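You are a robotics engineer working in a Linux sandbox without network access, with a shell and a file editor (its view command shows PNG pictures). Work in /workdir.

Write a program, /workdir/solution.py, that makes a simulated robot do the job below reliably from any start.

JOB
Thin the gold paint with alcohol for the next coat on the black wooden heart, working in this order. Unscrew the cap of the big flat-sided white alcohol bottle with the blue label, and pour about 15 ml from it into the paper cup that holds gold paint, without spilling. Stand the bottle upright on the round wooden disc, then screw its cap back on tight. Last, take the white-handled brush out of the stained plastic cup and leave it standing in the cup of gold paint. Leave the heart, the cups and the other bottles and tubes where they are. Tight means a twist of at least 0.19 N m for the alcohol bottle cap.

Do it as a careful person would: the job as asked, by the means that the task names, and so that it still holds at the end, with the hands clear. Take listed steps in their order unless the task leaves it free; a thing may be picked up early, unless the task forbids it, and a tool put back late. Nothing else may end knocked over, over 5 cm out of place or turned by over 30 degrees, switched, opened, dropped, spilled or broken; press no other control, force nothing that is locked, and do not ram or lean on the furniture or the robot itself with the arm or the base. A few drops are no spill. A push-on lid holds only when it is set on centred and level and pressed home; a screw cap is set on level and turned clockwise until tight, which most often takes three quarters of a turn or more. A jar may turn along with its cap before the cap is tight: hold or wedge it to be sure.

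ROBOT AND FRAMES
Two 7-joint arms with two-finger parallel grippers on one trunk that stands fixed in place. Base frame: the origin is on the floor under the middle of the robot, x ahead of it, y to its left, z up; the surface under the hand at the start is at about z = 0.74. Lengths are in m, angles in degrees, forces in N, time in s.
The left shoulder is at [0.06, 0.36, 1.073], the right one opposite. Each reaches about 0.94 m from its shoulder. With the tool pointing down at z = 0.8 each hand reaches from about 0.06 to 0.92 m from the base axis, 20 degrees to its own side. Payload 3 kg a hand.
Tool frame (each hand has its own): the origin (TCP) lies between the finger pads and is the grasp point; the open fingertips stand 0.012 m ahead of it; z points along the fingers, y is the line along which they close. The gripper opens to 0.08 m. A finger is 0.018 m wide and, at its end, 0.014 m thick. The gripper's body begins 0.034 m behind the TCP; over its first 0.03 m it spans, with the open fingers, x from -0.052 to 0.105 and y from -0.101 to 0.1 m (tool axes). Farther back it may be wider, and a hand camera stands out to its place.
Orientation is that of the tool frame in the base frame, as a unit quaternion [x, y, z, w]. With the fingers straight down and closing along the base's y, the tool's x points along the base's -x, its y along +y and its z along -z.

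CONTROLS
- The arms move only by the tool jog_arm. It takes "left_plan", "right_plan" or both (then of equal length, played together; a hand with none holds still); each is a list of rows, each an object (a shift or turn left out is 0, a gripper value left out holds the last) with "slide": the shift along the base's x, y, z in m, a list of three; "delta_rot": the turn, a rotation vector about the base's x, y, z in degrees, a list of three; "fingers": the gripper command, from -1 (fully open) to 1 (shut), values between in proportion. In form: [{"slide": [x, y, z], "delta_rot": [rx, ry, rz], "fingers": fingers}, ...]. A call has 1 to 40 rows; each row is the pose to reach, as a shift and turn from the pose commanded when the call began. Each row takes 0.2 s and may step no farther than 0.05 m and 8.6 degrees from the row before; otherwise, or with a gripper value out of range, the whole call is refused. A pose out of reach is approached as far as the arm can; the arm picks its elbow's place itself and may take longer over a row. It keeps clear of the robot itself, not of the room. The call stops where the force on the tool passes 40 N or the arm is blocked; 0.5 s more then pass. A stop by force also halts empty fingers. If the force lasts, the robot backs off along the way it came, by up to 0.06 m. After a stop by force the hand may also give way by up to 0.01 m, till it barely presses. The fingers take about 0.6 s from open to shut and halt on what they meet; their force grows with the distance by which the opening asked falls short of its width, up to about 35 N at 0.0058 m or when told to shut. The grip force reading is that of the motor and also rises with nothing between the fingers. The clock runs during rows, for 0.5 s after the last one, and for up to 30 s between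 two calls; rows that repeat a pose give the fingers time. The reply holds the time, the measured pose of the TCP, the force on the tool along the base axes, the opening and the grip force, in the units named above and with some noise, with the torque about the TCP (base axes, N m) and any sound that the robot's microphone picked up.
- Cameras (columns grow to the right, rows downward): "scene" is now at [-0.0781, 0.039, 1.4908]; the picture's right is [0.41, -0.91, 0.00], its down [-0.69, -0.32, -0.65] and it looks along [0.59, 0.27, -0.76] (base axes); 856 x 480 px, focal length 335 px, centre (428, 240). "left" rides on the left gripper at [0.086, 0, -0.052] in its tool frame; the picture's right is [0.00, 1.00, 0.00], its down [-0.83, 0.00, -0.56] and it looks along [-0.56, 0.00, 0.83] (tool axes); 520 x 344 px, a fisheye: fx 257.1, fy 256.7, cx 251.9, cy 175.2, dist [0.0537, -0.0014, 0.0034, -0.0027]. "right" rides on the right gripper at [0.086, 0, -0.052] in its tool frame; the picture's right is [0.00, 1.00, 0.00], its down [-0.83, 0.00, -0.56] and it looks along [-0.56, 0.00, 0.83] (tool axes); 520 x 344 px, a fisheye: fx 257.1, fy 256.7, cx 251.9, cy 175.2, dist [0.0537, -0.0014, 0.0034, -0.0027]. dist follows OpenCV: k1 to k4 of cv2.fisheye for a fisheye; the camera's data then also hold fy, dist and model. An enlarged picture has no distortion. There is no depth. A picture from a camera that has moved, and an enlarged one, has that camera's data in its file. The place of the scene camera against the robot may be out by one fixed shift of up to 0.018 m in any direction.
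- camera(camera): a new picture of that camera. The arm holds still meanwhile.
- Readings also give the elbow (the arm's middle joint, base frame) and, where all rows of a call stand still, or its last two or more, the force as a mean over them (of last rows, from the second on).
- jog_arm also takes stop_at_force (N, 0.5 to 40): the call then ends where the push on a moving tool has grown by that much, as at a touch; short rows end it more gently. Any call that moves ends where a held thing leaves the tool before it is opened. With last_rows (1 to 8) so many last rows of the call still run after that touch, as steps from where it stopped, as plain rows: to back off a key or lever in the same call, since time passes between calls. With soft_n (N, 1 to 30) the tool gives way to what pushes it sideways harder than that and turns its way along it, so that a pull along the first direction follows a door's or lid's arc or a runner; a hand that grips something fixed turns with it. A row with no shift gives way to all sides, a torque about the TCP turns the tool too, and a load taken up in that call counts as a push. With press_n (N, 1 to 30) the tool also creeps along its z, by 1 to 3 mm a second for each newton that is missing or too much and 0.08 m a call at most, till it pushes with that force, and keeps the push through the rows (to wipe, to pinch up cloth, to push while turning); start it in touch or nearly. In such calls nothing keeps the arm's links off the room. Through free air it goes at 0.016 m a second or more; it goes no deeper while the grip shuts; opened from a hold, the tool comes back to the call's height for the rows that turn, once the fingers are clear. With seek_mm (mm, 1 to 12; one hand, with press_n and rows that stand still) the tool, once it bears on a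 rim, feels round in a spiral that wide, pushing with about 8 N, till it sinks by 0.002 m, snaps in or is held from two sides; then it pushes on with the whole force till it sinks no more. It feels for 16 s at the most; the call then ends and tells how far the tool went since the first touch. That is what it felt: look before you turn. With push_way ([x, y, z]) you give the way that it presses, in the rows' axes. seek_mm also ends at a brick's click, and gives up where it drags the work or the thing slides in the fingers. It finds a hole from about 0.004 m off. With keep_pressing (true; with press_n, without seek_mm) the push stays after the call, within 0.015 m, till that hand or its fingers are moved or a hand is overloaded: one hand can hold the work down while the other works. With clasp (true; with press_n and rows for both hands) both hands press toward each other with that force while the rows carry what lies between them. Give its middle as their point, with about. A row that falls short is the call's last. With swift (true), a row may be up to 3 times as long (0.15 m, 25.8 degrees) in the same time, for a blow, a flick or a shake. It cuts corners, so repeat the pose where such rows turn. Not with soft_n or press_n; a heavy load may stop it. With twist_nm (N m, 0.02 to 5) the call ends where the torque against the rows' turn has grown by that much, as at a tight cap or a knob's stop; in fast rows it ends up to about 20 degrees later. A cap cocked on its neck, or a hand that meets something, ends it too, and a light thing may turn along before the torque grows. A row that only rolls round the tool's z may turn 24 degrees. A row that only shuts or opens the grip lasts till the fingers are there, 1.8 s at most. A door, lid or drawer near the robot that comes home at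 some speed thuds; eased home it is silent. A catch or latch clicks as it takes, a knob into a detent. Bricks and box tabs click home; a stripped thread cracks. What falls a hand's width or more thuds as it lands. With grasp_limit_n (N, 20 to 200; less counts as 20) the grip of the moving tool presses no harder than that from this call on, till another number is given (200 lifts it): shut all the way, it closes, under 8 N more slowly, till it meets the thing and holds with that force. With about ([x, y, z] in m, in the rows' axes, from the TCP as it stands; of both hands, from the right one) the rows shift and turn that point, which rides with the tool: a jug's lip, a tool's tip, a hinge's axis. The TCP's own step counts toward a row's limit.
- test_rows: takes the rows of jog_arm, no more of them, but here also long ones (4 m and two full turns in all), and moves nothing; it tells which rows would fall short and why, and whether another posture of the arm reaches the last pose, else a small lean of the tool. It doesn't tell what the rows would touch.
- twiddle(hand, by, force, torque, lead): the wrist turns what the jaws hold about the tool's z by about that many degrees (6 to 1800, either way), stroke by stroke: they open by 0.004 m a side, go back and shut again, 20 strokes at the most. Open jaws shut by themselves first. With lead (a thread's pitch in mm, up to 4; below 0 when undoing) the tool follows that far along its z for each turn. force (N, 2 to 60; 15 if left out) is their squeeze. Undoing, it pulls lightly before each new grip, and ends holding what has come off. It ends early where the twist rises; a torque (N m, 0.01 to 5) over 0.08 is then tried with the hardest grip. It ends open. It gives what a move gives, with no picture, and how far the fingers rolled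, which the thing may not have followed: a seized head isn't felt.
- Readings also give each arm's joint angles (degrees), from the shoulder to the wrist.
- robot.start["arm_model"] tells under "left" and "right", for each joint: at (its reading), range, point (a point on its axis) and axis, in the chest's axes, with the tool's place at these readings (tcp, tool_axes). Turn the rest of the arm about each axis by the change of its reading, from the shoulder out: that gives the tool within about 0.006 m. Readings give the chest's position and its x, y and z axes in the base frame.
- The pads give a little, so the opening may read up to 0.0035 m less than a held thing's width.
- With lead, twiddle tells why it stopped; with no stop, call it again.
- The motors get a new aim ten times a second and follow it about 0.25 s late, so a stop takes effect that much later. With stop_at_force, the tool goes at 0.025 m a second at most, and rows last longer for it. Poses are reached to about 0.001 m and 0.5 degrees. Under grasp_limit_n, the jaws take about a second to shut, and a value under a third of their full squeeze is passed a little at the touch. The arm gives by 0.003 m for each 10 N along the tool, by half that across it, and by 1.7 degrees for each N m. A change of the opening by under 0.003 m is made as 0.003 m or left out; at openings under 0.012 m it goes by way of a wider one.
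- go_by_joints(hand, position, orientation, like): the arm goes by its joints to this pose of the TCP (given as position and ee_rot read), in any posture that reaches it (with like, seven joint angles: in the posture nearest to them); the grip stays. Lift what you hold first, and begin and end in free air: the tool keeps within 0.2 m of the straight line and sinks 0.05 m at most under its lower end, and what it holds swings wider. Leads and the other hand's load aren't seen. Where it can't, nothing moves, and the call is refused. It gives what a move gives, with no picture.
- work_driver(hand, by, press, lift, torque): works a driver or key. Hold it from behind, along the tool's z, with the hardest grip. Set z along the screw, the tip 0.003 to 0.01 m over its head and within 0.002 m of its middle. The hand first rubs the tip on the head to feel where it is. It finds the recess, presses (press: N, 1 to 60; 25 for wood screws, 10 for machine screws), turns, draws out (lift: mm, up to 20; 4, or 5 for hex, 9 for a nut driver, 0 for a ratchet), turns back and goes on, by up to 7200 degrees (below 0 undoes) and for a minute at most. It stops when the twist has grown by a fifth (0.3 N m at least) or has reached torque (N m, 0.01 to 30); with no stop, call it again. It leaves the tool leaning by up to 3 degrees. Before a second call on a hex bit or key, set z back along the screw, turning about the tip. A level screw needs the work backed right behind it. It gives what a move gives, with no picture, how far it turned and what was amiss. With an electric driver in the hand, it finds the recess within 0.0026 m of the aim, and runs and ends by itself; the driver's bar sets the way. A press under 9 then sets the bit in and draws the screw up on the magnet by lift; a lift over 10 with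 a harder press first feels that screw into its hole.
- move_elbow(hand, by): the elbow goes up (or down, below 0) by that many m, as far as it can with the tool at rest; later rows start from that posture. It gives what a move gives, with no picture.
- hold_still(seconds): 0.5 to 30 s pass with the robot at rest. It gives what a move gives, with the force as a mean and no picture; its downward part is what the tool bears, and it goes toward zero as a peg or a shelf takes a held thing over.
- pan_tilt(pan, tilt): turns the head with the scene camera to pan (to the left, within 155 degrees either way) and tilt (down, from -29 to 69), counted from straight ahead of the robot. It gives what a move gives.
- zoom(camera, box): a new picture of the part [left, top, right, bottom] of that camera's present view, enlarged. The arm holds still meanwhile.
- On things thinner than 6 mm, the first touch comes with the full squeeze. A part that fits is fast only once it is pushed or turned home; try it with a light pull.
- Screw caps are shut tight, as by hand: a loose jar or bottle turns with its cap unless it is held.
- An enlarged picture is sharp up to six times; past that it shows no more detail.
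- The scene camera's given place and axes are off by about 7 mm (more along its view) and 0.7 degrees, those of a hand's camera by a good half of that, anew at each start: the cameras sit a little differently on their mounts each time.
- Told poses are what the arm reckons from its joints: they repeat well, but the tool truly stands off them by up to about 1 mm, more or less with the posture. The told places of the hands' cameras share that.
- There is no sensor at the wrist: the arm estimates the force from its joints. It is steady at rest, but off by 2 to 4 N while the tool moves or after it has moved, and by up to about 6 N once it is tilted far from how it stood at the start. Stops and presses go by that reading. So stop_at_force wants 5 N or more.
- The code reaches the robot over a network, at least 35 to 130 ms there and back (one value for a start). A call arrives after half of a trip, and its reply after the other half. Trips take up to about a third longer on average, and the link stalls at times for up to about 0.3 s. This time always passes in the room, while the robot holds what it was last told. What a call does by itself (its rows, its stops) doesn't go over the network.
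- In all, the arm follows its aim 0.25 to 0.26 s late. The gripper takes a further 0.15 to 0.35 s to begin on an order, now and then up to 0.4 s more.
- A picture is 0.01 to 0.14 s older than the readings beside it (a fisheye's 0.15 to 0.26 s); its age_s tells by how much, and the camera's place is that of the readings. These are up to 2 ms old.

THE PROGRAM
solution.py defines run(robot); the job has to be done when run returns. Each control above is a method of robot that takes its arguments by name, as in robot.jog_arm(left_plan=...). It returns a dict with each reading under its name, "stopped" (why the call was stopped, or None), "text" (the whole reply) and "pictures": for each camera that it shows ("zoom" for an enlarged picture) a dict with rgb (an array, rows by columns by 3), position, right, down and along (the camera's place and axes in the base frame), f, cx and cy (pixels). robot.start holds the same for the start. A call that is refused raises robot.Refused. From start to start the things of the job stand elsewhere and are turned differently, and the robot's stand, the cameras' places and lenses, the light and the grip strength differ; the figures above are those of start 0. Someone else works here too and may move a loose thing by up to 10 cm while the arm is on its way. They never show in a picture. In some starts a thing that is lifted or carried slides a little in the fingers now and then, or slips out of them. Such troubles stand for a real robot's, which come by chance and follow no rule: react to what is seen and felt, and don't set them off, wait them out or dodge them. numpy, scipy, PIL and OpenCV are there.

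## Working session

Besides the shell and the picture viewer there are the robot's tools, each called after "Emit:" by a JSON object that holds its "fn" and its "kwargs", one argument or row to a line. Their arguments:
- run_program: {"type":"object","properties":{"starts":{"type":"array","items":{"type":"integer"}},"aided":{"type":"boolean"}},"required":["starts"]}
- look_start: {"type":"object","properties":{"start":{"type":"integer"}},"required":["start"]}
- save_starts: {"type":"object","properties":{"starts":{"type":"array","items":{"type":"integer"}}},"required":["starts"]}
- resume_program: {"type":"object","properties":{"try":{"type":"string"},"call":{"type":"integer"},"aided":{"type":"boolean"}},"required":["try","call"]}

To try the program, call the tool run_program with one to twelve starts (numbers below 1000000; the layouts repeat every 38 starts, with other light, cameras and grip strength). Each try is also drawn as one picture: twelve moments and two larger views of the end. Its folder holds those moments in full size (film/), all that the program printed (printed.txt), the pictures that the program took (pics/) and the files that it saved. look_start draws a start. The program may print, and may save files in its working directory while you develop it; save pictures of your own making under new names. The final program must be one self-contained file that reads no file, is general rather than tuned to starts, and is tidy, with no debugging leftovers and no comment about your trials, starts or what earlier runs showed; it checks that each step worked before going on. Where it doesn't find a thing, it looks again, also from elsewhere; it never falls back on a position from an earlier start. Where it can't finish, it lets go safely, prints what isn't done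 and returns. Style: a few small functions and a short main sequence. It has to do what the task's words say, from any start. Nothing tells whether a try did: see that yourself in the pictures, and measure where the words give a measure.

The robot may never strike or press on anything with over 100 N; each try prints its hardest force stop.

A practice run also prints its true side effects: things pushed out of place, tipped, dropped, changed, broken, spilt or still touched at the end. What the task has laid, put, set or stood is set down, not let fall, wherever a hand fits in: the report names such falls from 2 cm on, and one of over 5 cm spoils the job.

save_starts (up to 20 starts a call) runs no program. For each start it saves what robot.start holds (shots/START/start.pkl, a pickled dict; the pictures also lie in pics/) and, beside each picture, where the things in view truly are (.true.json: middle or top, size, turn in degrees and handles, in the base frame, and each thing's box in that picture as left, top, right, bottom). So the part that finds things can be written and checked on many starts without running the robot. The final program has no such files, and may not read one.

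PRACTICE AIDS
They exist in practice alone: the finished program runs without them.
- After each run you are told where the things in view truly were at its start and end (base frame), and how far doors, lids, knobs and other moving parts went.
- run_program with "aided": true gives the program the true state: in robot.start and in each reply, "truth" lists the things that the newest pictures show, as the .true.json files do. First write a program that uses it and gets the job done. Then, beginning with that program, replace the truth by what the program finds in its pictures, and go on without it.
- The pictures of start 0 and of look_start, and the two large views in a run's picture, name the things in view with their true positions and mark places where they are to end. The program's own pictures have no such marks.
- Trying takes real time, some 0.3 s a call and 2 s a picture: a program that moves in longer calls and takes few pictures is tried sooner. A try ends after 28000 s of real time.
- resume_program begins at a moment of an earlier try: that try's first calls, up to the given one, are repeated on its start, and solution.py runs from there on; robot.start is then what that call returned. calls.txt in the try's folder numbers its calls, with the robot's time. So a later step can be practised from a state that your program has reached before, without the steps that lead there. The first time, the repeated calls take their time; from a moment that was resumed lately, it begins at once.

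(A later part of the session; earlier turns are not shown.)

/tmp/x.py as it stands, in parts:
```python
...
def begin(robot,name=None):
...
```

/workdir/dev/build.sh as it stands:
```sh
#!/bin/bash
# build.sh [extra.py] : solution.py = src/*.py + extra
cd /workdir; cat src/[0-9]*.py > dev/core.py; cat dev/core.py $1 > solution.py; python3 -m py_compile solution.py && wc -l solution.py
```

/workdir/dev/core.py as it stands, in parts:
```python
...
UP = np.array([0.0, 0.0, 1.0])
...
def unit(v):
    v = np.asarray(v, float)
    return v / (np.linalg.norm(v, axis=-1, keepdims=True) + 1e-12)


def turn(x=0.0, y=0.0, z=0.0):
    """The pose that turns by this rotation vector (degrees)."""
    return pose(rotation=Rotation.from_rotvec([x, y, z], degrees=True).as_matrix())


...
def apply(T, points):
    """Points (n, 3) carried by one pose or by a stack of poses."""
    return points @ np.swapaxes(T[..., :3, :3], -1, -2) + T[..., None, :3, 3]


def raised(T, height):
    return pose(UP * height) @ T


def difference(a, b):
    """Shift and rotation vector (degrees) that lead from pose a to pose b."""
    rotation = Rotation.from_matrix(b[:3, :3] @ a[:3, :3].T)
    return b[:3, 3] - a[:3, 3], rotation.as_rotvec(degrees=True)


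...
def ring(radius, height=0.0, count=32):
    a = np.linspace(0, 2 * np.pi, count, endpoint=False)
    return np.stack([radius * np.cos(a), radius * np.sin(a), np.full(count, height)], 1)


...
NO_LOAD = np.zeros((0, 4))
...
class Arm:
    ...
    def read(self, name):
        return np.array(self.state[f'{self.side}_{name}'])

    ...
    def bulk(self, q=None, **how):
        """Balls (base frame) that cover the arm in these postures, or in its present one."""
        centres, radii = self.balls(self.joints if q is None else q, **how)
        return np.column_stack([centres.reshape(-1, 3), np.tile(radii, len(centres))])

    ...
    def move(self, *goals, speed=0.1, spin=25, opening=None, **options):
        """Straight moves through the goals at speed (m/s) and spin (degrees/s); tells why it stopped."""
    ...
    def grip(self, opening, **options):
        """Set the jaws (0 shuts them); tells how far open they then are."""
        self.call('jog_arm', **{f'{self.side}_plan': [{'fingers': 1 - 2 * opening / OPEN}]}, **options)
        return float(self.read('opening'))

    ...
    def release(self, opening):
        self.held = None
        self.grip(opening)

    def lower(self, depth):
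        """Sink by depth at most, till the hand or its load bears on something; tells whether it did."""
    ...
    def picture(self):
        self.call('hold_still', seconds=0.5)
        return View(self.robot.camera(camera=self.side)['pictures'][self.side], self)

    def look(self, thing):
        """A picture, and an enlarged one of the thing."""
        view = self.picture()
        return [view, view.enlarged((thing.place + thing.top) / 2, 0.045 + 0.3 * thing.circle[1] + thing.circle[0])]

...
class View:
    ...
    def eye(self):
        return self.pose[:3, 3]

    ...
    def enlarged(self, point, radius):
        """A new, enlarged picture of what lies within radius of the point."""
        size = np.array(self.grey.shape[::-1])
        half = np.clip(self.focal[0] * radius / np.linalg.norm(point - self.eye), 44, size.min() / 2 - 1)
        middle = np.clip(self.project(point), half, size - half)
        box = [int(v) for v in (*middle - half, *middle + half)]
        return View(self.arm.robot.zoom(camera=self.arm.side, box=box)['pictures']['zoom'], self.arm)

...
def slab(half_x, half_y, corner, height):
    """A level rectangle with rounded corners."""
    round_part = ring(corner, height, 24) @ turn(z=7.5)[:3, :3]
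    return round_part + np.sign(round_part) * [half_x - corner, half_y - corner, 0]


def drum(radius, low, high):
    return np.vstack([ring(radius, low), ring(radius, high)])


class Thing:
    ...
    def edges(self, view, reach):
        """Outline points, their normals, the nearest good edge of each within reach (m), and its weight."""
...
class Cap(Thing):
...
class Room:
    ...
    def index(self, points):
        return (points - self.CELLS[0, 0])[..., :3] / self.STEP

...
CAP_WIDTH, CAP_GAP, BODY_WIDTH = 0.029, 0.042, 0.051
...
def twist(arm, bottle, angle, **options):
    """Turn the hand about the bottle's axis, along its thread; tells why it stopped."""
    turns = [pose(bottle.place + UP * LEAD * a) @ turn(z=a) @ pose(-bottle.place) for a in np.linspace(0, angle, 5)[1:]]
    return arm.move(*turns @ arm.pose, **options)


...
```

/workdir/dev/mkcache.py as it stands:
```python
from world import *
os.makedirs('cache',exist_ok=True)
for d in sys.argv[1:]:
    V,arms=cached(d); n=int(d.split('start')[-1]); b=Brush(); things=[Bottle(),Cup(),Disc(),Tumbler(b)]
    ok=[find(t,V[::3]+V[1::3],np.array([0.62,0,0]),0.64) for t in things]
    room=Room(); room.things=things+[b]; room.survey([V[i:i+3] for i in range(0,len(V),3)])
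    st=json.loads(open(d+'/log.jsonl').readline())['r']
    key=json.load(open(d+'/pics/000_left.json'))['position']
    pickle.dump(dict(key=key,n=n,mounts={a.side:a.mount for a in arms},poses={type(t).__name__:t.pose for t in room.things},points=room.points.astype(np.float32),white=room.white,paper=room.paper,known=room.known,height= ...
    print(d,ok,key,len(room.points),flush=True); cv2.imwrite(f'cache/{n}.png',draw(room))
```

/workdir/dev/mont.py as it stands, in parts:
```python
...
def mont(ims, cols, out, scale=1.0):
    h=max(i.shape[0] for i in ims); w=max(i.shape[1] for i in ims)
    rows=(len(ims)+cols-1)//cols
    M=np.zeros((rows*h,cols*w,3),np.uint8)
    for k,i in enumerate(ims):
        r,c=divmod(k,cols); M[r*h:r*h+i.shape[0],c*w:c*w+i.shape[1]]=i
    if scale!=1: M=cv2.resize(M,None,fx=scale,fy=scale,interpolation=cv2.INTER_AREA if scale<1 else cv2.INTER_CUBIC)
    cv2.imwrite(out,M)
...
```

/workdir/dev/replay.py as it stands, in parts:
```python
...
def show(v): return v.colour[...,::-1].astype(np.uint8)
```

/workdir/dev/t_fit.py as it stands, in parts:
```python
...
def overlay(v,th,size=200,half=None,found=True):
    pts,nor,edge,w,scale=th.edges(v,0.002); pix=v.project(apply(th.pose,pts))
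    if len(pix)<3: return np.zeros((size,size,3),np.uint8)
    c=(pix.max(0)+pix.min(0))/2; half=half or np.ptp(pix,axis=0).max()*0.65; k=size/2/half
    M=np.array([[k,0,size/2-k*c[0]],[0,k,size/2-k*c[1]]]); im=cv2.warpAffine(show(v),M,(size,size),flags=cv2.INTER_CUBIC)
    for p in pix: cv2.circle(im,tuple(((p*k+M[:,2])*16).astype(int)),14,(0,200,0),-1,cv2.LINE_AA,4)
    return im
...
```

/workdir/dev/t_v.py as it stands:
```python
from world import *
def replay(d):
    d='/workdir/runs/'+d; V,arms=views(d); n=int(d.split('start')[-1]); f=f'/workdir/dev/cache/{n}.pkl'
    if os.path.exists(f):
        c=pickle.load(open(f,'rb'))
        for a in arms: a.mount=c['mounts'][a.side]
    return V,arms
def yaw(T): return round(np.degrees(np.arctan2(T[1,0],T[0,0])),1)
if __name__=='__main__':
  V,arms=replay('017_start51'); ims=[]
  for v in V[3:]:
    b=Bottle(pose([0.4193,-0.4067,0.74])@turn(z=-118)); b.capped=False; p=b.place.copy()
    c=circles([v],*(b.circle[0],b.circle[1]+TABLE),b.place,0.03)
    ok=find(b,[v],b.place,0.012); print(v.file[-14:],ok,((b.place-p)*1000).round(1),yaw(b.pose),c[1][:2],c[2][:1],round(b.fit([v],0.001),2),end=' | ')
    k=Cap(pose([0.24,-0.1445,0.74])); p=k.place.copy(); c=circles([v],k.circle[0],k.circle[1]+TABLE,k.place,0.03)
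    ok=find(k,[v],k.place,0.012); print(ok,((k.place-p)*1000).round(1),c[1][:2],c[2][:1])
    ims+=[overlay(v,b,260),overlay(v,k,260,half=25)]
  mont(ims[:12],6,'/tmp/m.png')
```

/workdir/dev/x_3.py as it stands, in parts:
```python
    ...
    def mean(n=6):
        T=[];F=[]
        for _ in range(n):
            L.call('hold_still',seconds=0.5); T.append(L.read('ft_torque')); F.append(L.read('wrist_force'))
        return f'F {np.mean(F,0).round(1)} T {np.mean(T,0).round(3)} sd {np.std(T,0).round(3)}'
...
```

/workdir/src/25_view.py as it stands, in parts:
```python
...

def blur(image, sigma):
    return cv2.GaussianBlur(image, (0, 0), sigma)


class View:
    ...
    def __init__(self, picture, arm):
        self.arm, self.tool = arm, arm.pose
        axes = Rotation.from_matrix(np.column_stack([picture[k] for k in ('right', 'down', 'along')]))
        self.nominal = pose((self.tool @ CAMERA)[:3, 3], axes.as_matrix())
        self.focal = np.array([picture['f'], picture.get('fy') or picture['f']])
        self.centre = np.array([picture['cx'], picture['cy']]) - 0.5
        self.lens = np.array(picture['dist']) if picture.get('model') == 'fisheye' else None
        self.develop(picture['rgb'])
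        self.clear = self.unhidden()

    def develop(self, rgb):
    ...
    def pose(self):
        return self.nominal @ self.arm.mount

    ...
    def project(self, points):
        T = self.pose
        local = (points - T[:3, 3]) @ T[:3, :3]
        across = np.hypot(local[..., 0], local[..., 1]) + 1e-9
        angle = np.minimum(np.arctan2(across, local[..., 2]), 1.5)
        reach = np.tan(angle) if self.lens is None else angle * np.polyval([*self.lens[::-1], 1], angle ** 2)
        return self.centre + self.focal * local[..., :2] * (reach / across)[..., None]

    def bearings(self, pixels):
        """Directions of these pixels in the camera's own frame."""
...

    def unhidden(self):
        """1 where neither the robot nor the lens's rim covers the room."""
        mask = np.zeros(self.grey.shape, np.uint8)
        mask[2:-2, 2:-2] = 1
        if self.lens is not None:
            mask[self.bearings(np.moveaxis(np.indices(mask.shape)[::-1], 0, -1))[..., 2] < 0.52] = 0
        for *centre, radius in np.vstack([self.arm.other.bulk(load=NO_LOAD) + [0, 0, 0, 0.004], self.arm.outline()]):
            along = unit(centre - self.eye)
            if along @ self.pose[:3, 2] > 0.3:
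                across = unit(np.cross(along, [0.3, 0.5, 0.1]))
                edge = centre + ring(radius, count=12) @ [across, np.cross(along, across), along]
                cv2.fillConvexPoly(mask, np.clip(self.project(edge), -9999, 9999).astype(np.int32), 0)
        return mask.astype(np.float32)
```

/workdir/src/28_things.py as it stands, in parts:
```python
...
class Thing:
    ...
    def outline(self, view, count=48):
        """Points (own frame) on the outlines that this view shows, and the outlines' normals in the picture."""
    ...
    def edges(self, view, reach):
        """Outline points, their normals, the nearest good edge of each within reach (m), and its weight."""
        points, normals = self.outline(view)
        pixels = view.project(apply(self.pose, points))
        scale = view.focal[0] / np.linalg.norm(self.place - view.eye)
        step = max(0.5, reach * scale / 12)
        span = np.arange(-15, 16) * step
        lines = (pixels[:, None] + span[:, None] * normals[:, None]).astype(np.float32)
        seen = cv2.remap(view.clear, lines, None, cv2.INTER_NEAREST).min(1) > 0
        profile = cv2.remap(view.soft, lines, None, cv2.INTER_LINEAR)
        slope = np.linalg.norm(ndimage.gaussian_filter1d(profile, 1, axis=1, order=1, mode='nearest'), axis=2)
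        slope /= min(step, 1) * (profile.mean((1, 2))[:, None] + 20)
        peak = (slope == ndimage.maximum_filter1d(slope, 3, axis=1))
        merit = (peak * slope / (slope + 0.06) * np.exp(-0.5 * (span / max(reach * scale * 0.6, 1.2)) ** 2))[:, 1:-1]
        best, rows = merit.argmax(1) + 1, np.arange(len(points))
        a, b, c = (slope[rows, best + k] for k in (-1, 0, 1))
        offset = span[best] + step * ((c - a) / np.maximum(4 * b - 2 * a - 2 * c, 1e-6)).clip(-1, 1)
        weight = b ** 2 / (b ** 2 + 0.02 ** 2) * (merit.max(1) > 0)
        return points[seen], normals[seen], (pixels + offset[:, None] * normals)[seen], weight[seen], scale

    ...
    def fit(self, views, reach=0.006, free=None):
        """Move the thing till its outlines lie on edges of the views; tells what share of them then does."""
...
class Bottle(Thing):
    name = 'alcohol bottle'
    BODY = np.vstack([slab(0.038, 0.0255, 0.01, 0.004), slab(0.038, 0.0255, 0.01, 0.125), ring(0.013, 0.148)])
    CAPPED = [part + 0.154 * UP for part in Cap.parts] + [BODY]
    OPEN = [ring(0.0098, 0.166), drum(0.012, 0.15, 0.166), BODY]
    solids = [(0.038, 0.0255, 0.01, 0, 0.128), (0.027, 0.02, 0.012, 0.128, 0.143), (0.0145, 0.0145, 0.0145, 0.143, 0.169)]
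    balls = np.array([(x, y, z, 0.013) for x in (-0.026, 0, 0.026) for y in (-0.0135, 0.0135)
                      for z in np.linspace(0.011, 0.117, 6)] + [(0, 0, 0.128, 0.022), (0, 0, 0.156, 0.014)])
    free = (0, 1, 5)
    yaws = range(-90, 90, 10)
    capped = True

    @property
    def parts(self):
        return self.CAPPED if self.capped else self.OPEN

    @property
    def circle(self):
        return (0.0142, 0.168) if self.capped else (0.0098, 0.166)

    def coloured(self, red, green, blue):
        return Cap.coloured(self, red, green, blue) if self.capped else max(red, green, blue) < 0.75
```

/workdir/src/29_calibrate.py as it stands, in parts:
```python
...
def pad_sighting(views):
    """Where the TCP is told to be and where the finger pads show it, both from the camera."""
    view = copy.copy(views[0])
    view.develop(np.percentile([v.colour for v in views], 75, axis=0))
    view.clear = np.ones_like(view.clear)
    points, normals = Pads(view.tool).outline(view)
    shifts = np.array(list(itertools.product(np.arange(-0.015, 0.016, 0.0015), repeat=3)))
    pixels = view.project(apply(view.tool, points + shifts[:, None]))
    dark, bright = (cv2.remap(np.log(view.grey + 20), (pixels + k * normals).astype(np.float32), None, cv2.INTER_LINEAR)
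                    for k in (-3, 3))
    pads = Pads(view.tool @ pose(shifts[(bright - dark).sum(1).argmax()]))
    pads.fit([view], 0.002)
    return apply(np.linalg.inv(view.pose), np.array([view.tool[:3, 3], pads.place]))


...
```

```bash
cd /workdir; python3 - <<'E'
p='src/25_view.py'; s=open(p).read()
a=s.index("    def unhidden(self):")
s=s[:a]+'''    def free_depth(self):
        """How far each pixel sees before the robot or the lens's rim covers the room."""
        depth = np.zeros(self.grey.shape, np.float32)
        depth[2:-2, 2:-2] = FAR
        if self.lens is not None:
            depth[self.bearings(np.moveaxis(np.indices(depth.shape)[::-1], 0, -1))[..., 2] < 0.52] = 0
        for *centre, radius in np.vstack([self.arm.other.bulk(load=NO_LOAD) + [0, 0, 0, 0.004], self.arm.outline()]):
            along = unit(centre - self.eye)
            if along @ self.pose[:3, 2] > 0.3:
                across = unit(np.cross(along, [0.3, 0.5, 0.1]))
                edge = self.project(centre + ring(radius, count=12) @ [across, np.cross(along, across), along])
                depth = np.minimum(depth, cv2.fillConvexPoly(np.full_like(depth, FAR), np.clip(edge, -9999, 9999).astype(np.int32),
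                                                             np.linalg.norm(centre - self.eye) - radius / 2))
        return depth
'''
s=s.replace("        self.clear = self.unhidden()\n","        self.depth = self.free_depth()\n        self.clear = np.float32(self.depth == FAR)\n")
s=s.replace("def blur(image, sigma):","FAR = 9.0\n\n\ndef blur(image, sigma):")
open(p,'w').write(s)
p='src/28_things.py'; s=open(p).read()
s=s.replace("""        pixels = view.project(apply(self.pose, points))
        scale = view""","""        pixels = view.project(apply(self.pose, points))
        ranges = np.linalg.norm(apply(self.pose, points) - view.eye, axis=1)
        scale = view""")
s=s.replace("seen = cv2.remap(view.clear, lines, None, cv2.INTER_NEAREST).min(1) > 0","seen = cv2.remap(view.depth, lines, None, cv2.INTER_NEAREST).min(1) > ranges")
open(p,'w').write(s)
p='src/29_calibrate.py'; s=open(p).read()
s=s.replace("view.clear = np.ones_like(view.clear)","view.depth = np.full_like(view.depth, FAR)")
open(p,'w').write(s)
E
dev/build.sh; cd dev; rm ../runs/012_*/pics/*.cloud.npy; (OMP_NUM_THREADS=1 /tmp/py mkcache.py ../runs/012_start{38,41,43,46,47,51} > /tmp/o1 2>&1 &  OMP_NUM_THREADS=1 /tmp/py mkcache.py ../runs/012_start{55,61,64,69,74,75} > /tmp/o2 2>&1; wait); cat /tmp/o1 /tmp/o2 | grep -v "True_, np.True_, np.True_, np.True_"; cat > /tmp/a.py <<'E'
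from t_v import *
ims=[]
for run,fs in (('019_start55',('056','165')),('019_start51',('058','175','187','237')),('019_start43',('050','161'))):
    V,arms=replay(run)
    for k in range(len(V)-1):
        if V[k].file.split('/')[-1][:3] not in fs: continue
        W=V[k:k+2]; t=[t for t in W[1].state['truth'] if t['name']=='alcohol bottle'][0]
        b=Bottle(pose(t['centre']-0.083*UP)@turn(z=t['yaw'])); b.capped=abs(t['foot_top_z'][0]-0.74)<0.002 and W[0].state['clock']<150; p=b.pose.copy()
        ims.append(overlay(W[1],b,480))
        s=b.fit(W,0.004,free=(0,1,2,4)); print(run,W[0].file[-13:],W[0].state['clock'],'dist',np.linalg.norm(W[0].eye-b.top).round(2),round(s,2),((b.pose-p)@[0,0,0.166,1]*1000).round(1),difference(p,b.pose)[1].round(1))
        b.pose=p; s=b.fit(W,0.004); print('    ',round(s,2),((b.pose-p)@[0,0,0.166,1]*1000).round(1),difference(p,b.pose)[1].round(1))
mont(ims,4,'/tmp/m.png')
E
/tmp/py /tmp/a.py
```

```text
1308 solution.py
019_start55 /056_left.png 105.8 dist 0.16 0.7 [ 0.5 -0.3 -0.5  0. ] [0.1 0.1 0. ]
     0.69 [ 0.4  0.  -0.   0. ] [0.  0.  0.5]
019_start55 /165_left.png 273.6 dist 0.24 0.52 [ 2.  -0.  -1.6  0. ] [-0.5 -0.3 -0. ]
     0.51 [-0.2  0.9 -0.   0. ] [0.  0.  0.6]
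019_start51 /058_left.png 110.5 dist 0.15 0.63 [1.1 0.6 1.9 0. ] [-0.9 -0.2 -0. ]
     0.55 [ 1.7 -0.8  0.   0. ] [0.  0.  2.3]
019_start51 175_right.png 308.3 dist 0.24 0.56 [ 2.   4.4 -3.3  0. ] [-0.3 -0.1  0. ]
     0.51 [-0.4  0.1 -0.   0. ] [ 0.   0.  -3.7]
019_start51 187_right.png 322.7 dist 0.21 0.57 [-4.6  1.   1.2  0. ] [ 0.9  0.1 -0. ]
     0.51 [-1.3 -0.7  0.   0. ] [  0.    0.  -14.8]
019_start51 237_right.png 390.3 dist 0.15 0.39 [ 0.2 -1.2  0.3  0. ] [ 0.7  0.1 -0. ]
     0.35 [ 0.2 -1.  -0.   0. ] [ 0.   0.  -2.3]
019_start43 /050_left.png 102.8 dist 0.14 0.69 [ 0.2 -0.3  0.6  0. ] [-0.5 -0.1  0. ]
     0.69 [ 0.5 -0.7 -0.   0. ] [0.  0.  1.8]
019_start43 161_right.png 276.9 dist 0.24 0.59 [ 2.2  4.5 -3.9  0. ] [-0.4 -0.1 -0. ]
     0.49 [-0.4 -0.4 -0.   0. ] [ 0.   0.  -4.5]
```

View /tmp/m.png

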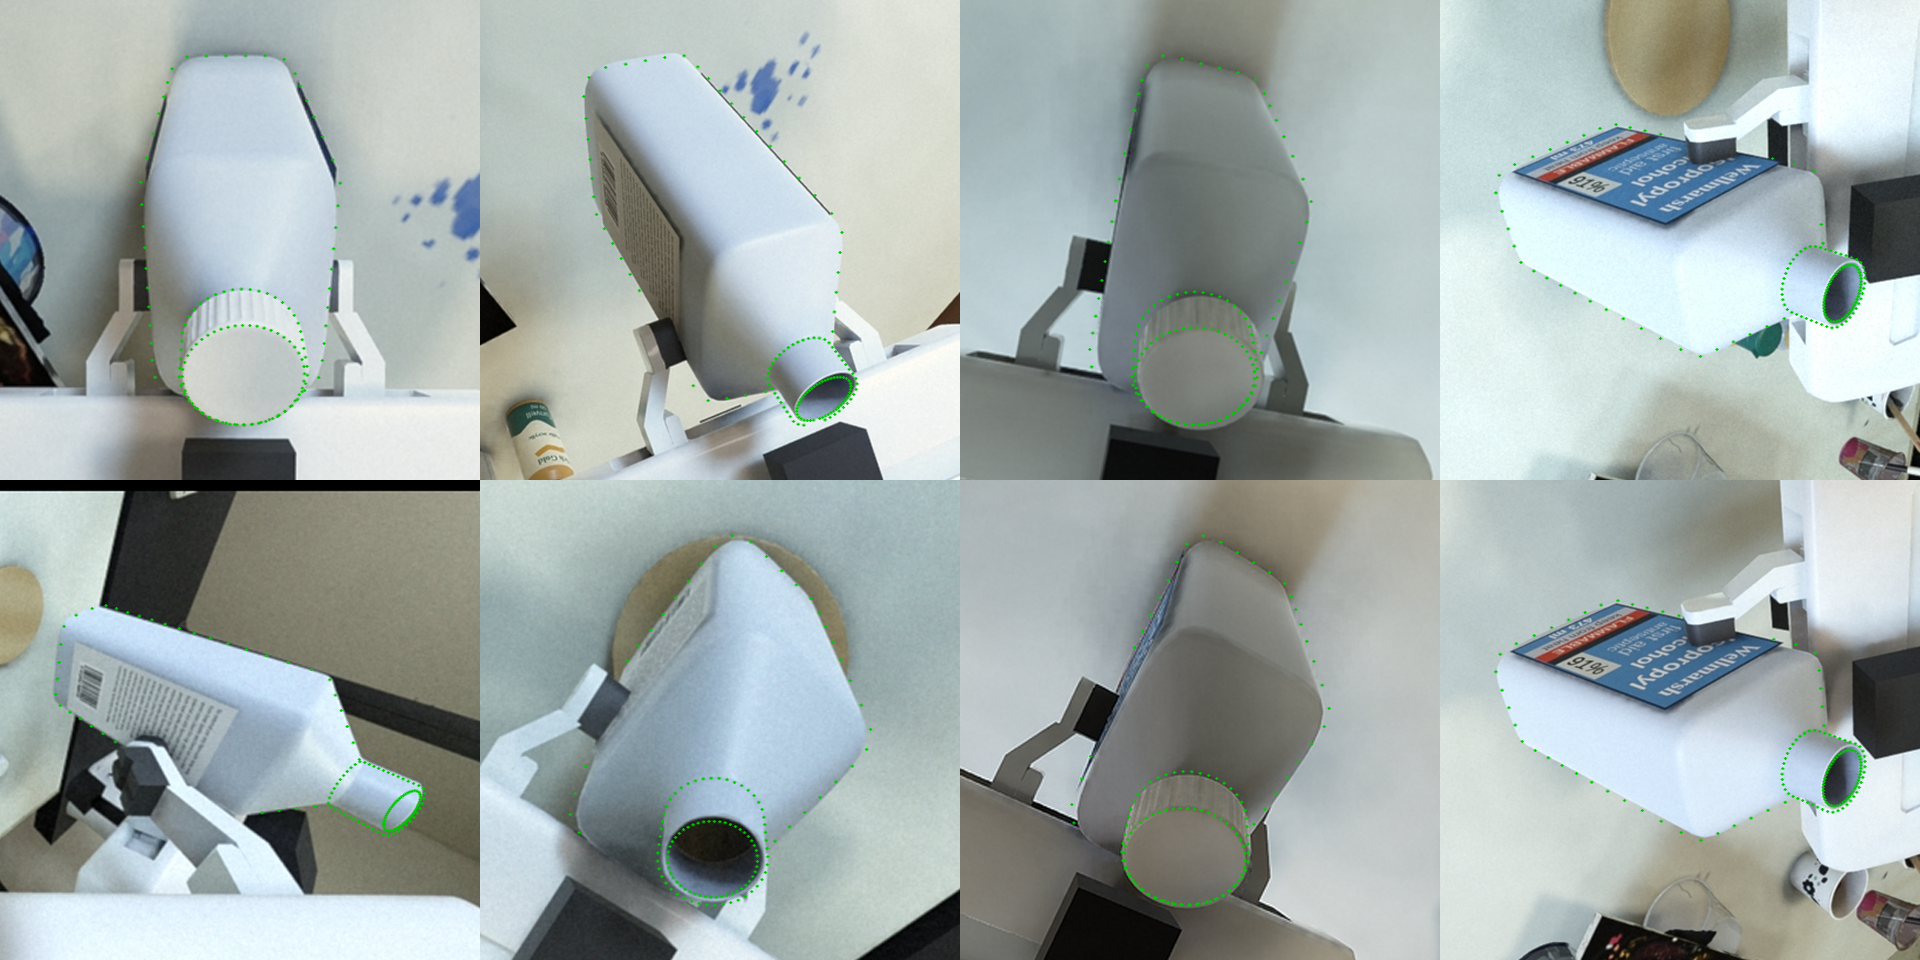

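```bash
cd /workdir; cat > /tmp/a.py <<'E'
from t_v import *
S=[]
for run in ('019_start55','019_start51','019_start43','017_start51','018_start51','017_start55'):
    V,arms=replay(run)
    for k in range(len(V)):
        v=V[k]
        if v.lens is not None: continue
        t=[t for t in v.state.get('truth',[]) if t['name']=='alcohol bottle']; c=[t for t in v.state.get('truth',[]) if t['name']=='alcohol bottle cap']
        if not t or t[0]['tilt']>0: continue
        t=t[0]; b=Bottle(pose(t['centre']-0.083*UP)@turn(z=t['yaw'])); b.capped=bool(c) and np.linalg.norm(np.array(c[0]['centre'])-t['centre']-[0,0,0.079])<0.002
        if len(b.edges(v,0.002)[0])>50: S.append((v,b,b.pose.copy()))
print(len(S))
def shape(x):
    hx,hy,r,h0,h1,rb,hb,rn,rm,hn,top,bul=x/1000
    def sec(z,k=0):
        p=slab(hx-k,hy-k,r,z); return np.vstack([p,[(0,hy-k+bul,z),(0,-hy+k-bul,z),(hx-k+bul,0,z),(-hx+k-bul,0,z)]])
    B=np.vstack([sec(h0),sec(h1),ring(rb,hb)])
    Bottle.CAPPED=[part+0.154*UP for part in Cap.parts]+[B]; Bottle.OPEN=[ring(rm,top),drum(rn,hn,top),B]
def score(x):
    shape(x); out=[]
    for v,b,p in S:
        pts,nor,edge,w,scale=b.edges(v,0.0015); m=((v.project(apply(b.pose,pts))-edge)*nor).sum(1)/scale
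        out.append(np.mean(w*np.exp(-0.5*(m/0.0005)**2)))
    return np.mean(out)
x=np.array([38,25.5,10,4,125,13,148,12,9.8,150,166,0.])
for it in range(4):
    shape(x)
    for v,b,p in S: b.pose=p; b.fit([v],0.003,free=(0,1))
    best=score(x)
    for step in (1,0.5,0.25):
        for i in range(len(x)):
            for s in (1,-1):
                while True:
                    y=x.copy(); y[i]+=s*step; sc=score(y)
                    if sc>best+1e-4: x,best=y,sc
                    else: break
    print(x,best,flush=True)
shape(x)
for v,b,p in S: b.pose=p; s=b.fit([v],0.004); print(round(s,2),((b.place-p[:3,3])*1000).round(1)[:2],difference(p,b.pose)[1][2].round(1),b.capped,end=' | ')
E
/tmp/py /tmp/a.py
```

```text
19
[ 38.    25.5   13.75   4.   125.75  14.   149.25  11.    10.3  149.   166.25   0.  ] 0.5337851114903328
[ 38.    25.5   13.75   4.5  126.    14.5  149.5   11.5   10.3  149.75 166.25   0.  ] 0.5776082252016702
[ 38.    25.25  13.75   4.   126.5   15.5  150.    11.5   10.55 149.75 166.25   0.  ] 0.5891321210235942
[ 38.    25.25  13.75   4.   126.5   15.5  149.5   11.5   10.55 149.75 166.25   0.  ] 0.5944383790572667
0.51 [-0.2 -0.5] -0.0 True | 0.51 [0.2 0.4] 0.1 True | 0.69 [ 0.4 -0.1] 0.4 True | 0.69 [0.2 0.5] 0.1 False | 0.42 [1.1 2. ] -1.0 True | 0.64 [ 2.2 -0.5] 1.8 True | 0.45 [ 1.6 -0.7] 2.8 True | 0.66 [ 0.8 -0. ] 2.1 False | 0.6 [0.  0.2] 3.3 False | 0.62 [-0.1 -0.5] -0.6 False | 0.64 [ 0.1 -0.6] -0.5 False | 0.78 [ 0.3 -0.6] -0.3 False | 0.6 [0.3 0.2] -1.1 True | 0.74 [ 1.1 -0.6] 1.0 True | 0.72 [ 0.6 -0.7] 0.9 True | 0.64 [-0.1 -1. ] 1.4 False | 0.53 [-0.4 -0.1] 1.1 False | 0.42 [0.8 1.2] -0.1 True | 0.4 [0.4 0.4] -0.1 True | 
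```

```bash
cd /workdir; python3 - <<'E'
p='src/28_things.py'; s=open(p).read()
s=s.replace("BODY = np.vstack([slab(0.038, 0.0255, 0.01, 0.004), slab(0.038, 0.0255, 0.01, 0.125), ring(0.013, 0.148)])","BODY = np.vstack([slab(0.038, 0.0253, 0.014, 0.004), slab(0.038, 0.0253, 0.014, 0.1265), ring(0.013, 0.149)])")
s=s.replace("OPEN = [ring(0.0098, 0.166), drum(0.012, 0.15, 0.166), BODY]","OPEN = [ring(0.0104, 0.166), drum(0.0114, 0.15, 0.166), BODY]")
s=s.replace("else (0.0098, 0.166)","else (0.0104, 0.166)")
open(p,'w').write(s)
E
tail -5 runs/019_start51/calls.txt; cat > dev/x_5.py <<'E'
def run(robot):
    robot,arms,things=begin(robot,'c0.3743'); R,L=arms; bottle,cup,disc,tumbler,brush,cap=things; arc=bottle.arc; bottle.capped=False
    def tr(tag):
        v=R.picture(); t=robot.truth['alcohol bottle cap']; b=robot.truth['alcohol bottle']; print(tag,'cap',t['centre'],t['yaw'],t['tilt'],'b',b['centre'],b['yaw'],'z',R.pose[2,3],'F',R.read('wrist_force'),'T',R.read('ft_torque'),R.read('opening')); return v
    span = -difference(arc[2], arc[-2])[1][2]; print('span',span)
    print(bottle.fit(R.look(bottle),0.004),bottle.place)
    seat=bottle.pose@arc[2]
    R.move(raised(seat,0.03),speed=0.05); v=tr('over'); v.enlarged(bottle.top+0.01*UP,0.04)
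    print(R.lower(0.03),R.pose[2,3]-seat[2,3]); v=tr('down'); v.enlarged(bottle.top,0.04)
    for k in range(20):
        a=R.pose; s=twist(R,bottle,-span,spin=15,twist_nm=0.3); ang=difference(a,R.pose)[1][2]
        tr(f'{k} turned {ang:.1f} {bool(s)}')
        if s: break
        R.release(CAP_GAP); R.move(*raised(bottle.pose,0.002)@arc[-2:1:-1],speed=0.05,spin=40); R.grip(0)
    for k in range(6):
        twist(R,bottle,-2,spin=10); tr('more')
E
cat dev/x_common.py dev/x_5.py > /tmp/x.py; dev/build.sh /tmp/x.py
```

```text
204 390.5 s zoom
205 391.7 s hold_still
206 391.8 s camera
207 391.9 s zoom
208 392.0 s zoom
1357 solution.py
```

Emit:
{"fn": "resume_program", "kwargs": {
  "try": "019_start51",
  "call": 208,
  "aided": true
}}

```text
start 51: the program ran to its end; ended at 501 s after 63 calls; force stops 0; side effects: alcohol bottle is still touched; alcohol bottle/cap is still touched; picture: runs/020_start51/film.png
truly, at the start (base frame, m): alcohol bottle middle [0.93, 0.114, 0.823], turned 92.0 degrees; gold paint cup middle [0.499, 0.133, 0.768], turned 99.0 degrees; round blank middle [0.35, -0.15, 0.743], turned -14.0 degrees; art brush middle [0.822, 0.133, 0.814], turned 179.0 degrees; gold paint flip lid middle [0.532, -0.154, 0.836], turned to -0.0 degrees (shut 0.0, open 150.0); pearl paint flip lid middle [0.557, -0.098, 0.836], turned to -0.0 degrees (shut 0.0, open 150.0); gold paint cap middle [0.532, -0.154, 0.824], turned -1.0 degrees; pearl paint cap middle [0.557, -0.098, 0.824], turned -5.0 degrees; gold paint bottle middle [0.532, -0.154, 0.784], turned -1.0 degrees; pearl paint bottle middle [0.557, -0.098, 0.784], turned -5.0 degrees; red paint tube middle [0.623, 0.16, 0.83], turned 173.0 degrees; texture paste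 tube middle [0.68, 0.189, 0.837], turned 169.0 degrees; red stir stick middle [0.577, 0.046, 0.791], turned -20.0 degrees; portion cup middle [0.694, -0.17, 0.766], turned 161.0 degrees; tube cap middle [0.623, 0.16, 0.751], turned 173.0 degrees; red paint cup middle [0.585, 0.061, 0.768], turned -6.0 degrees
truly, at the end (base frame, m): alcohol bottle middle [0.359, -0.153, 0.829], turned -87.0 degrees; gold paint cup middle [0.499, 0.133, 0.768], turned 99.0 degrees; round blank middle [0.35, -0.15, 0.743], turned -14.0 degrees; art brush middle [0.822, 0.133, 0.814], turned 179.0 degrees; alcohol bottle cap middle [0.359, -0.153, 0.908], turned -62.0 degrees; gold paint cap middle [0.532, -0.154, 0.824], turned -1.0 degrees; gold paint flip lid middle [0.532, -0.154, 0.836], turned to -0.0 degrees (shut 0.0, open 150.0); gold paint bottle middle [0.532, -0.154, 0.784], turned -1.0 degrees; pearl paint flip lid middle [0.557, -0.098, 0.836], turned to -0.0 degrees (shut 0.0, open 150.0); pearl paint cap middle [0.557, -0.098, 0.824], turned -5.0 degrees; pearl paint bottle middle [0.557, -0.098, 0.784], turned -5.0 degrees; red stir stick middle [0.577, 0.046, 0.791], turned -20.0 degrees; red paint cup middle [0.585, 0.061, 0.768], turned -6.0 degrees; portion cup middle [0.694, -0.17, 0.766], turned 161.0 degrees; portion cup middle [0.691, -0.299, 0.766], turned 157.0 degrees; red paint tube middle [0.623, 0.16, 0.83], turned 173.0 degrees
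truly, parts that move: gold paint flip lid turns from 0 (shut) to 150 (open) degrees: -0 at the start, -0 to -0 on the way, -0 at the end; pearl paint flip lid turns from 0 (shut) to 150 (open) degrees: -0 at the start, -0 to -0 on the way, -0 at the end; box lid turns from 0 (shut) to 170 (open) degrees: -0 at the start, -0 to -0 on the way, -0 at the end
span 80.00000000000001
0.6667416 [ 0.3602 -0.1538  0.746 ]
over cap [0.359, -0.154, 0.937] 31.0 0 b [0.36, -0.153, 0.829] -85.0 z 0.9429 F [-0.3 -0.7  0. ] T [-0.04  0.1  -0.06] 0.028
True 0.0039000000000000146
down cap [0.359, -0.153, 0.912] 31.0 0 b [0.36, -0.153, 0.829] -85.0 z 0.9174 F [ 0.9  0.4 -0.9] T [-0.03  0.   -0.05] 0.028
0 turned -80.2 False cap [0.36, -0.153, 0.911] -49.0 0 b [0.36, -0.153, 0.829] -85.0 z 0.9166 F [-0.4  0.  -0.2] T [ 0.02  0.14 -0.02] 0.028
1 turned -80.0 False cap [0.36, -0.153, 0.91] -129.0 0 b [0.36, -0.153, 0.829] -85.0 z 0.9149 F [-1.7 -0.3 -0.6] T [ 0.08  0.   -0.05] 0.028
2 turned -80.1 False cap [0.36, -0.153, 0.91] 151.0 0 b [0.36, -0.153, 0.829] -85.0 z 0.9145 F [-2.  -0.3 -1.5] T [-0.08 -0.04 -0.06] 0.028
3 turned -80.1 False cap [0.36, -0.153, 0.909] 71.0 0 b [0.36, -0.154, 0.829] -85.0 z 0.9149 F [-3.3  0.5  0. ] T [ 0.09 -0.07  0.08] 0.0283
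4 turned -80.0 False cap [0.36, -0.153, 0.908] -9.0 0 b [0.36, -0.153, 0.829] -85.0 z 0.9147 F [-2.7  0.1 -2. ] T [-0.02 -0.3  -0.14] 0.028
5 turned -48.1 True cap [0.359, -0.153, 0.908] -57.0 0 b [0.359, -0.153, 0.829] -86.0 z 0.9153 F [ 0.2  0.3 -0.1] T [-0.02  0.01  0.  ] 0.028
more cap [0.359, -0.153, 0.908] -58.0 0 b [0.359, -0.153, 0.829] -87.0 z 0.9152 F [-0.4 -0.2 -1.2] T [-0.01  0.01  0.3 ] 0.028
more cap [0.359, -0.153, 0.908] -60.0 0 b [0.359, -0.153, 0.829] -87.0 z 0.9152 F [ 0.2  0.1 -1. ] T [0.05 0.1  0.37] 0.028
more cap [0.359, -0.153, 0.908] -62.0 0 b [0.359, -0.153, 0.829] -87.0 z 0.9151 F [-0.7  0.9 -0.8] T [-0.01 -0.01  0.53] 0.028
more cap [0.359, -0.153, 0.908] -62.0 0 b [0.359, -0.153, 0.829] -87.0 z 0.9152 F [-2.1  0.  -1.3] T [-0.05 -0.06  0.72] 0.028
more cap [0.359, -0.153, 0.908] -62.0 0 b [0.359, -0.153, 0.829] -87.0 z 0.9153 F [-2.2 -1.5 -1.3] T [-0.07 -0.01  0.59] 0.028
more cap [0.359, -0.153, 0.908] -62.0 0 b [0.359, -0.153, 0.829] -87.0 z 0.9153 F [-1.4 -1.7 -1.4] T [0.04 0.03 0.33] 0.028
```

```bash
cd /workdir; dev/build.sh; cat > /tmp/a.py <<'E'
from t_v import *
ims=[]
V,arms=replay('019_start51'); W=V[-3:]
t=[t for t in W[0].state['truth'] if t['name']=='alcohol bottle cap'][0]; print(t,W[0].tool)
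T=W[0].tool; c=Cap(pose(t['centre']-0.0075*UP)@turn(z=np.degrees(np.arctan2(T[1,1],T[0,1]))-90)); p=c.pose.copy()
ims.append(overlay(W[1],c,480)); ims.append(cv2.resize(show(W[0]),(725,480)))
for d in (np.eye(4),pose([0.003,0,0]),pose([0,0,0.003]),turn(y=8),pose([-0.003,0,0.002])@turn(y=-8)):
    c.pose=p@d; s=c.fit(W[:2],0.004,free=(0,2,4)); print(s,((c.pose-p)@[0,0,0,1]*1000).round(1),difference(p,c.pose)[1].round(1))
ims.append(overlay(W[1],c,480))
cv2.imwrite('/tmp/m.png',np.hstack(ims))
E
/tmp/py /tmp/a.py
```

```text
1308 solution.py
{'name': 'alcohol bottle cap', 'centre': [0.354, -0.151, 0.978], 'size': [0.029, 0.029, 0.015], 'yaw': 27.0, 'tilt': 0, 'foot_top_z': [0.971, 0.986]} [[ 0.7068 -0.7075 -0.0026  0.355 ]
 [-0.7075 -0.7068 -0.0011 -0.1522]
 [-0.0011  0.0026 -1.      0.9836]
 [ 0.      0.      0.      1.    ]]
0.916568 [-0.4  0.4 -1.1  0. ] [1.3 1.3 0. ]
0.91654164 [-0.4  0.4 -1.1  0. ] [1.3 1.3 0. ]
0.9165437 [-0.4  0.4 -1.1  0. ] [ 1.3  1.3 -0. ]
0.916581 [-0.4  0.4 -1.1  0. ] [ 1.3  1.3 -0. ]
0.9165864 [-0.4  0.4 -1.1  0. ] [ 1.3  1.3 -0. ]
```

View /tmp/m.png

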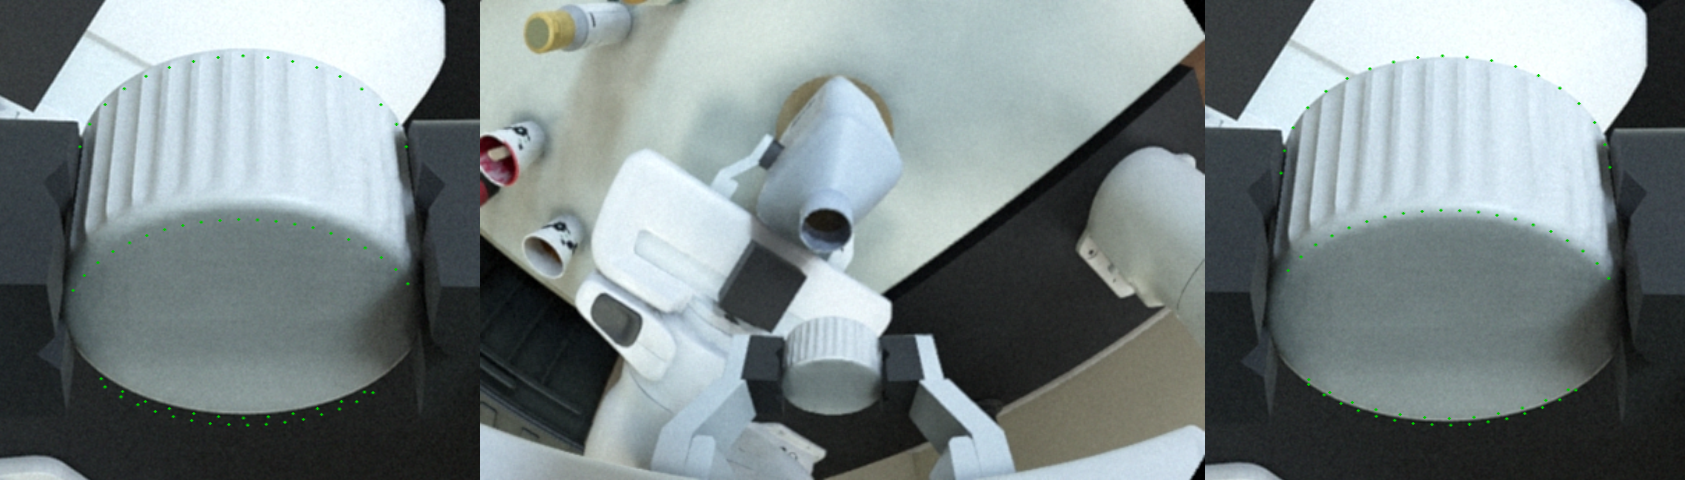

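```bash
cd /workdir; for r in 007 008 009 010; do echo $r $(ls runs/${r}_start13/pics/*.png | wc -l) $(ls runs/${r}_start13/pics/ | grep zoom.png | tr -d 'a-z_.' | tr '\n' ' '); done; tail -32 runs/010_start13/solution.py | cut -c1-220; cat dev/mont.py
```

```text
007 15 046 051 060 062 064 067 069 072 074 076 078 081 083
008 13 047 052
009 12 089 091 093 096 098 100 102 104 107 109
010 19 089 092 094 096 098 101 103 105 107 109 111 114 116 118 120 122 124
import sys; sys.path.insert(0,'/workdir/dev')
from lib import *; from kin import *; import truth
def run(robot):
    b=Bot(robot); st=truth.start(13); C={h:Chain(st,h) for h in('left','right')}
    b.call('hold_still',seconds=0.5)
    cup=np.array([0.499,0.133,0.796])
    X=np.linalg.inv(b.P('right'))@pose([0.419,-0.022,0.833],rot([0,0,1],70))
    az=50
    def P(th,z=None):
        if z is None: z=max(0.85,np.interp(th,[30,55],[0.82,0.765])+0.166*np.cos(np.radians(th))+0.027*np.sin(np.radians(th)))
        R=rot([0,0,1],az)@rot([0,1,0],th); lip=np.array([cup[0],cup[1],z])-0.005*(rot([0,0,1],az)@[1,0,0])
        return pose(lip-R@[0.011,0,0.166],R)@np.linalg.inv(X)
    keys=[P(0,1.05),P(20),P(45),P(70),P(90)]
    q=best_ik(C['right'],dense(keys),near=b.q('right'))
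    V=cam_look(cup+[-0.12,0.2,0.27],cup,[0,-1,0])
    ql=best_ik(C['left'],dense([V,V]),near=b.q('left')); b.joints('left',V,ql)
    run_path(b,'right',C['right'],connect(C['right'],b.q('right'),q)); b.show('right')
    b.move('right',P(20),step=0.02,ang=4);b.move('right',P(45),ang=3); b.show('right')
    p=b.cam('left'); b.zoom('left',cup+[0,0,0.02],45,p)
    for th in list(range(50,72,5))+list(range(72,100,2)):
        r=b.move('right',P(th),ang=1); b.zoom('left',cup+[0,0,0.02],45,p); print(th,b.last['clock'],b.T['alcohol bottle'],r['text'].split('head pan')[1],b.last['right_wrist_force'],b.last['right_ft_torque'])
        if th==92: break
import sys, cv2, numpy as np
def mont(ims, cols, out, scale=1.0):
    h=max(i.shape[0] for i in ims); w=max(i.shape[1] for i in ims)
    rows=(len(ims)+cols-1)//cols
    M=np.zeros((rows*h,cols*w,3),np.uint8)
    for k,i in enumerate(ims):
        r,c=divmod(k,cols); M[r*h:r*h+i.shape[0],c*w:c*w+i.shape[1]]=i
    if scale!=1: M=cv2.resize(M,None,fx=scale,fy=scale,interpolation=cv2.INTER_AREA if scale<1 else cv2.INTER_CUBIC)
    cv2.imwrite(out,M)
if __name__=='__main__':
    out=sys.argv[1]; cols=int(sys.argv[2]); sc=float(sys.argv[3])
    mont([cv2.imread(f) for f in sys.argv[4:]],cols,out,sc)
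```

```bash
cd /workdir; python3 dev/mont.py /tmp/m.png 4 0.8 runs/010_start13/pics/{089,109,114,116,118,120,122,124}_zoom.png
```

```text
(no output)
```

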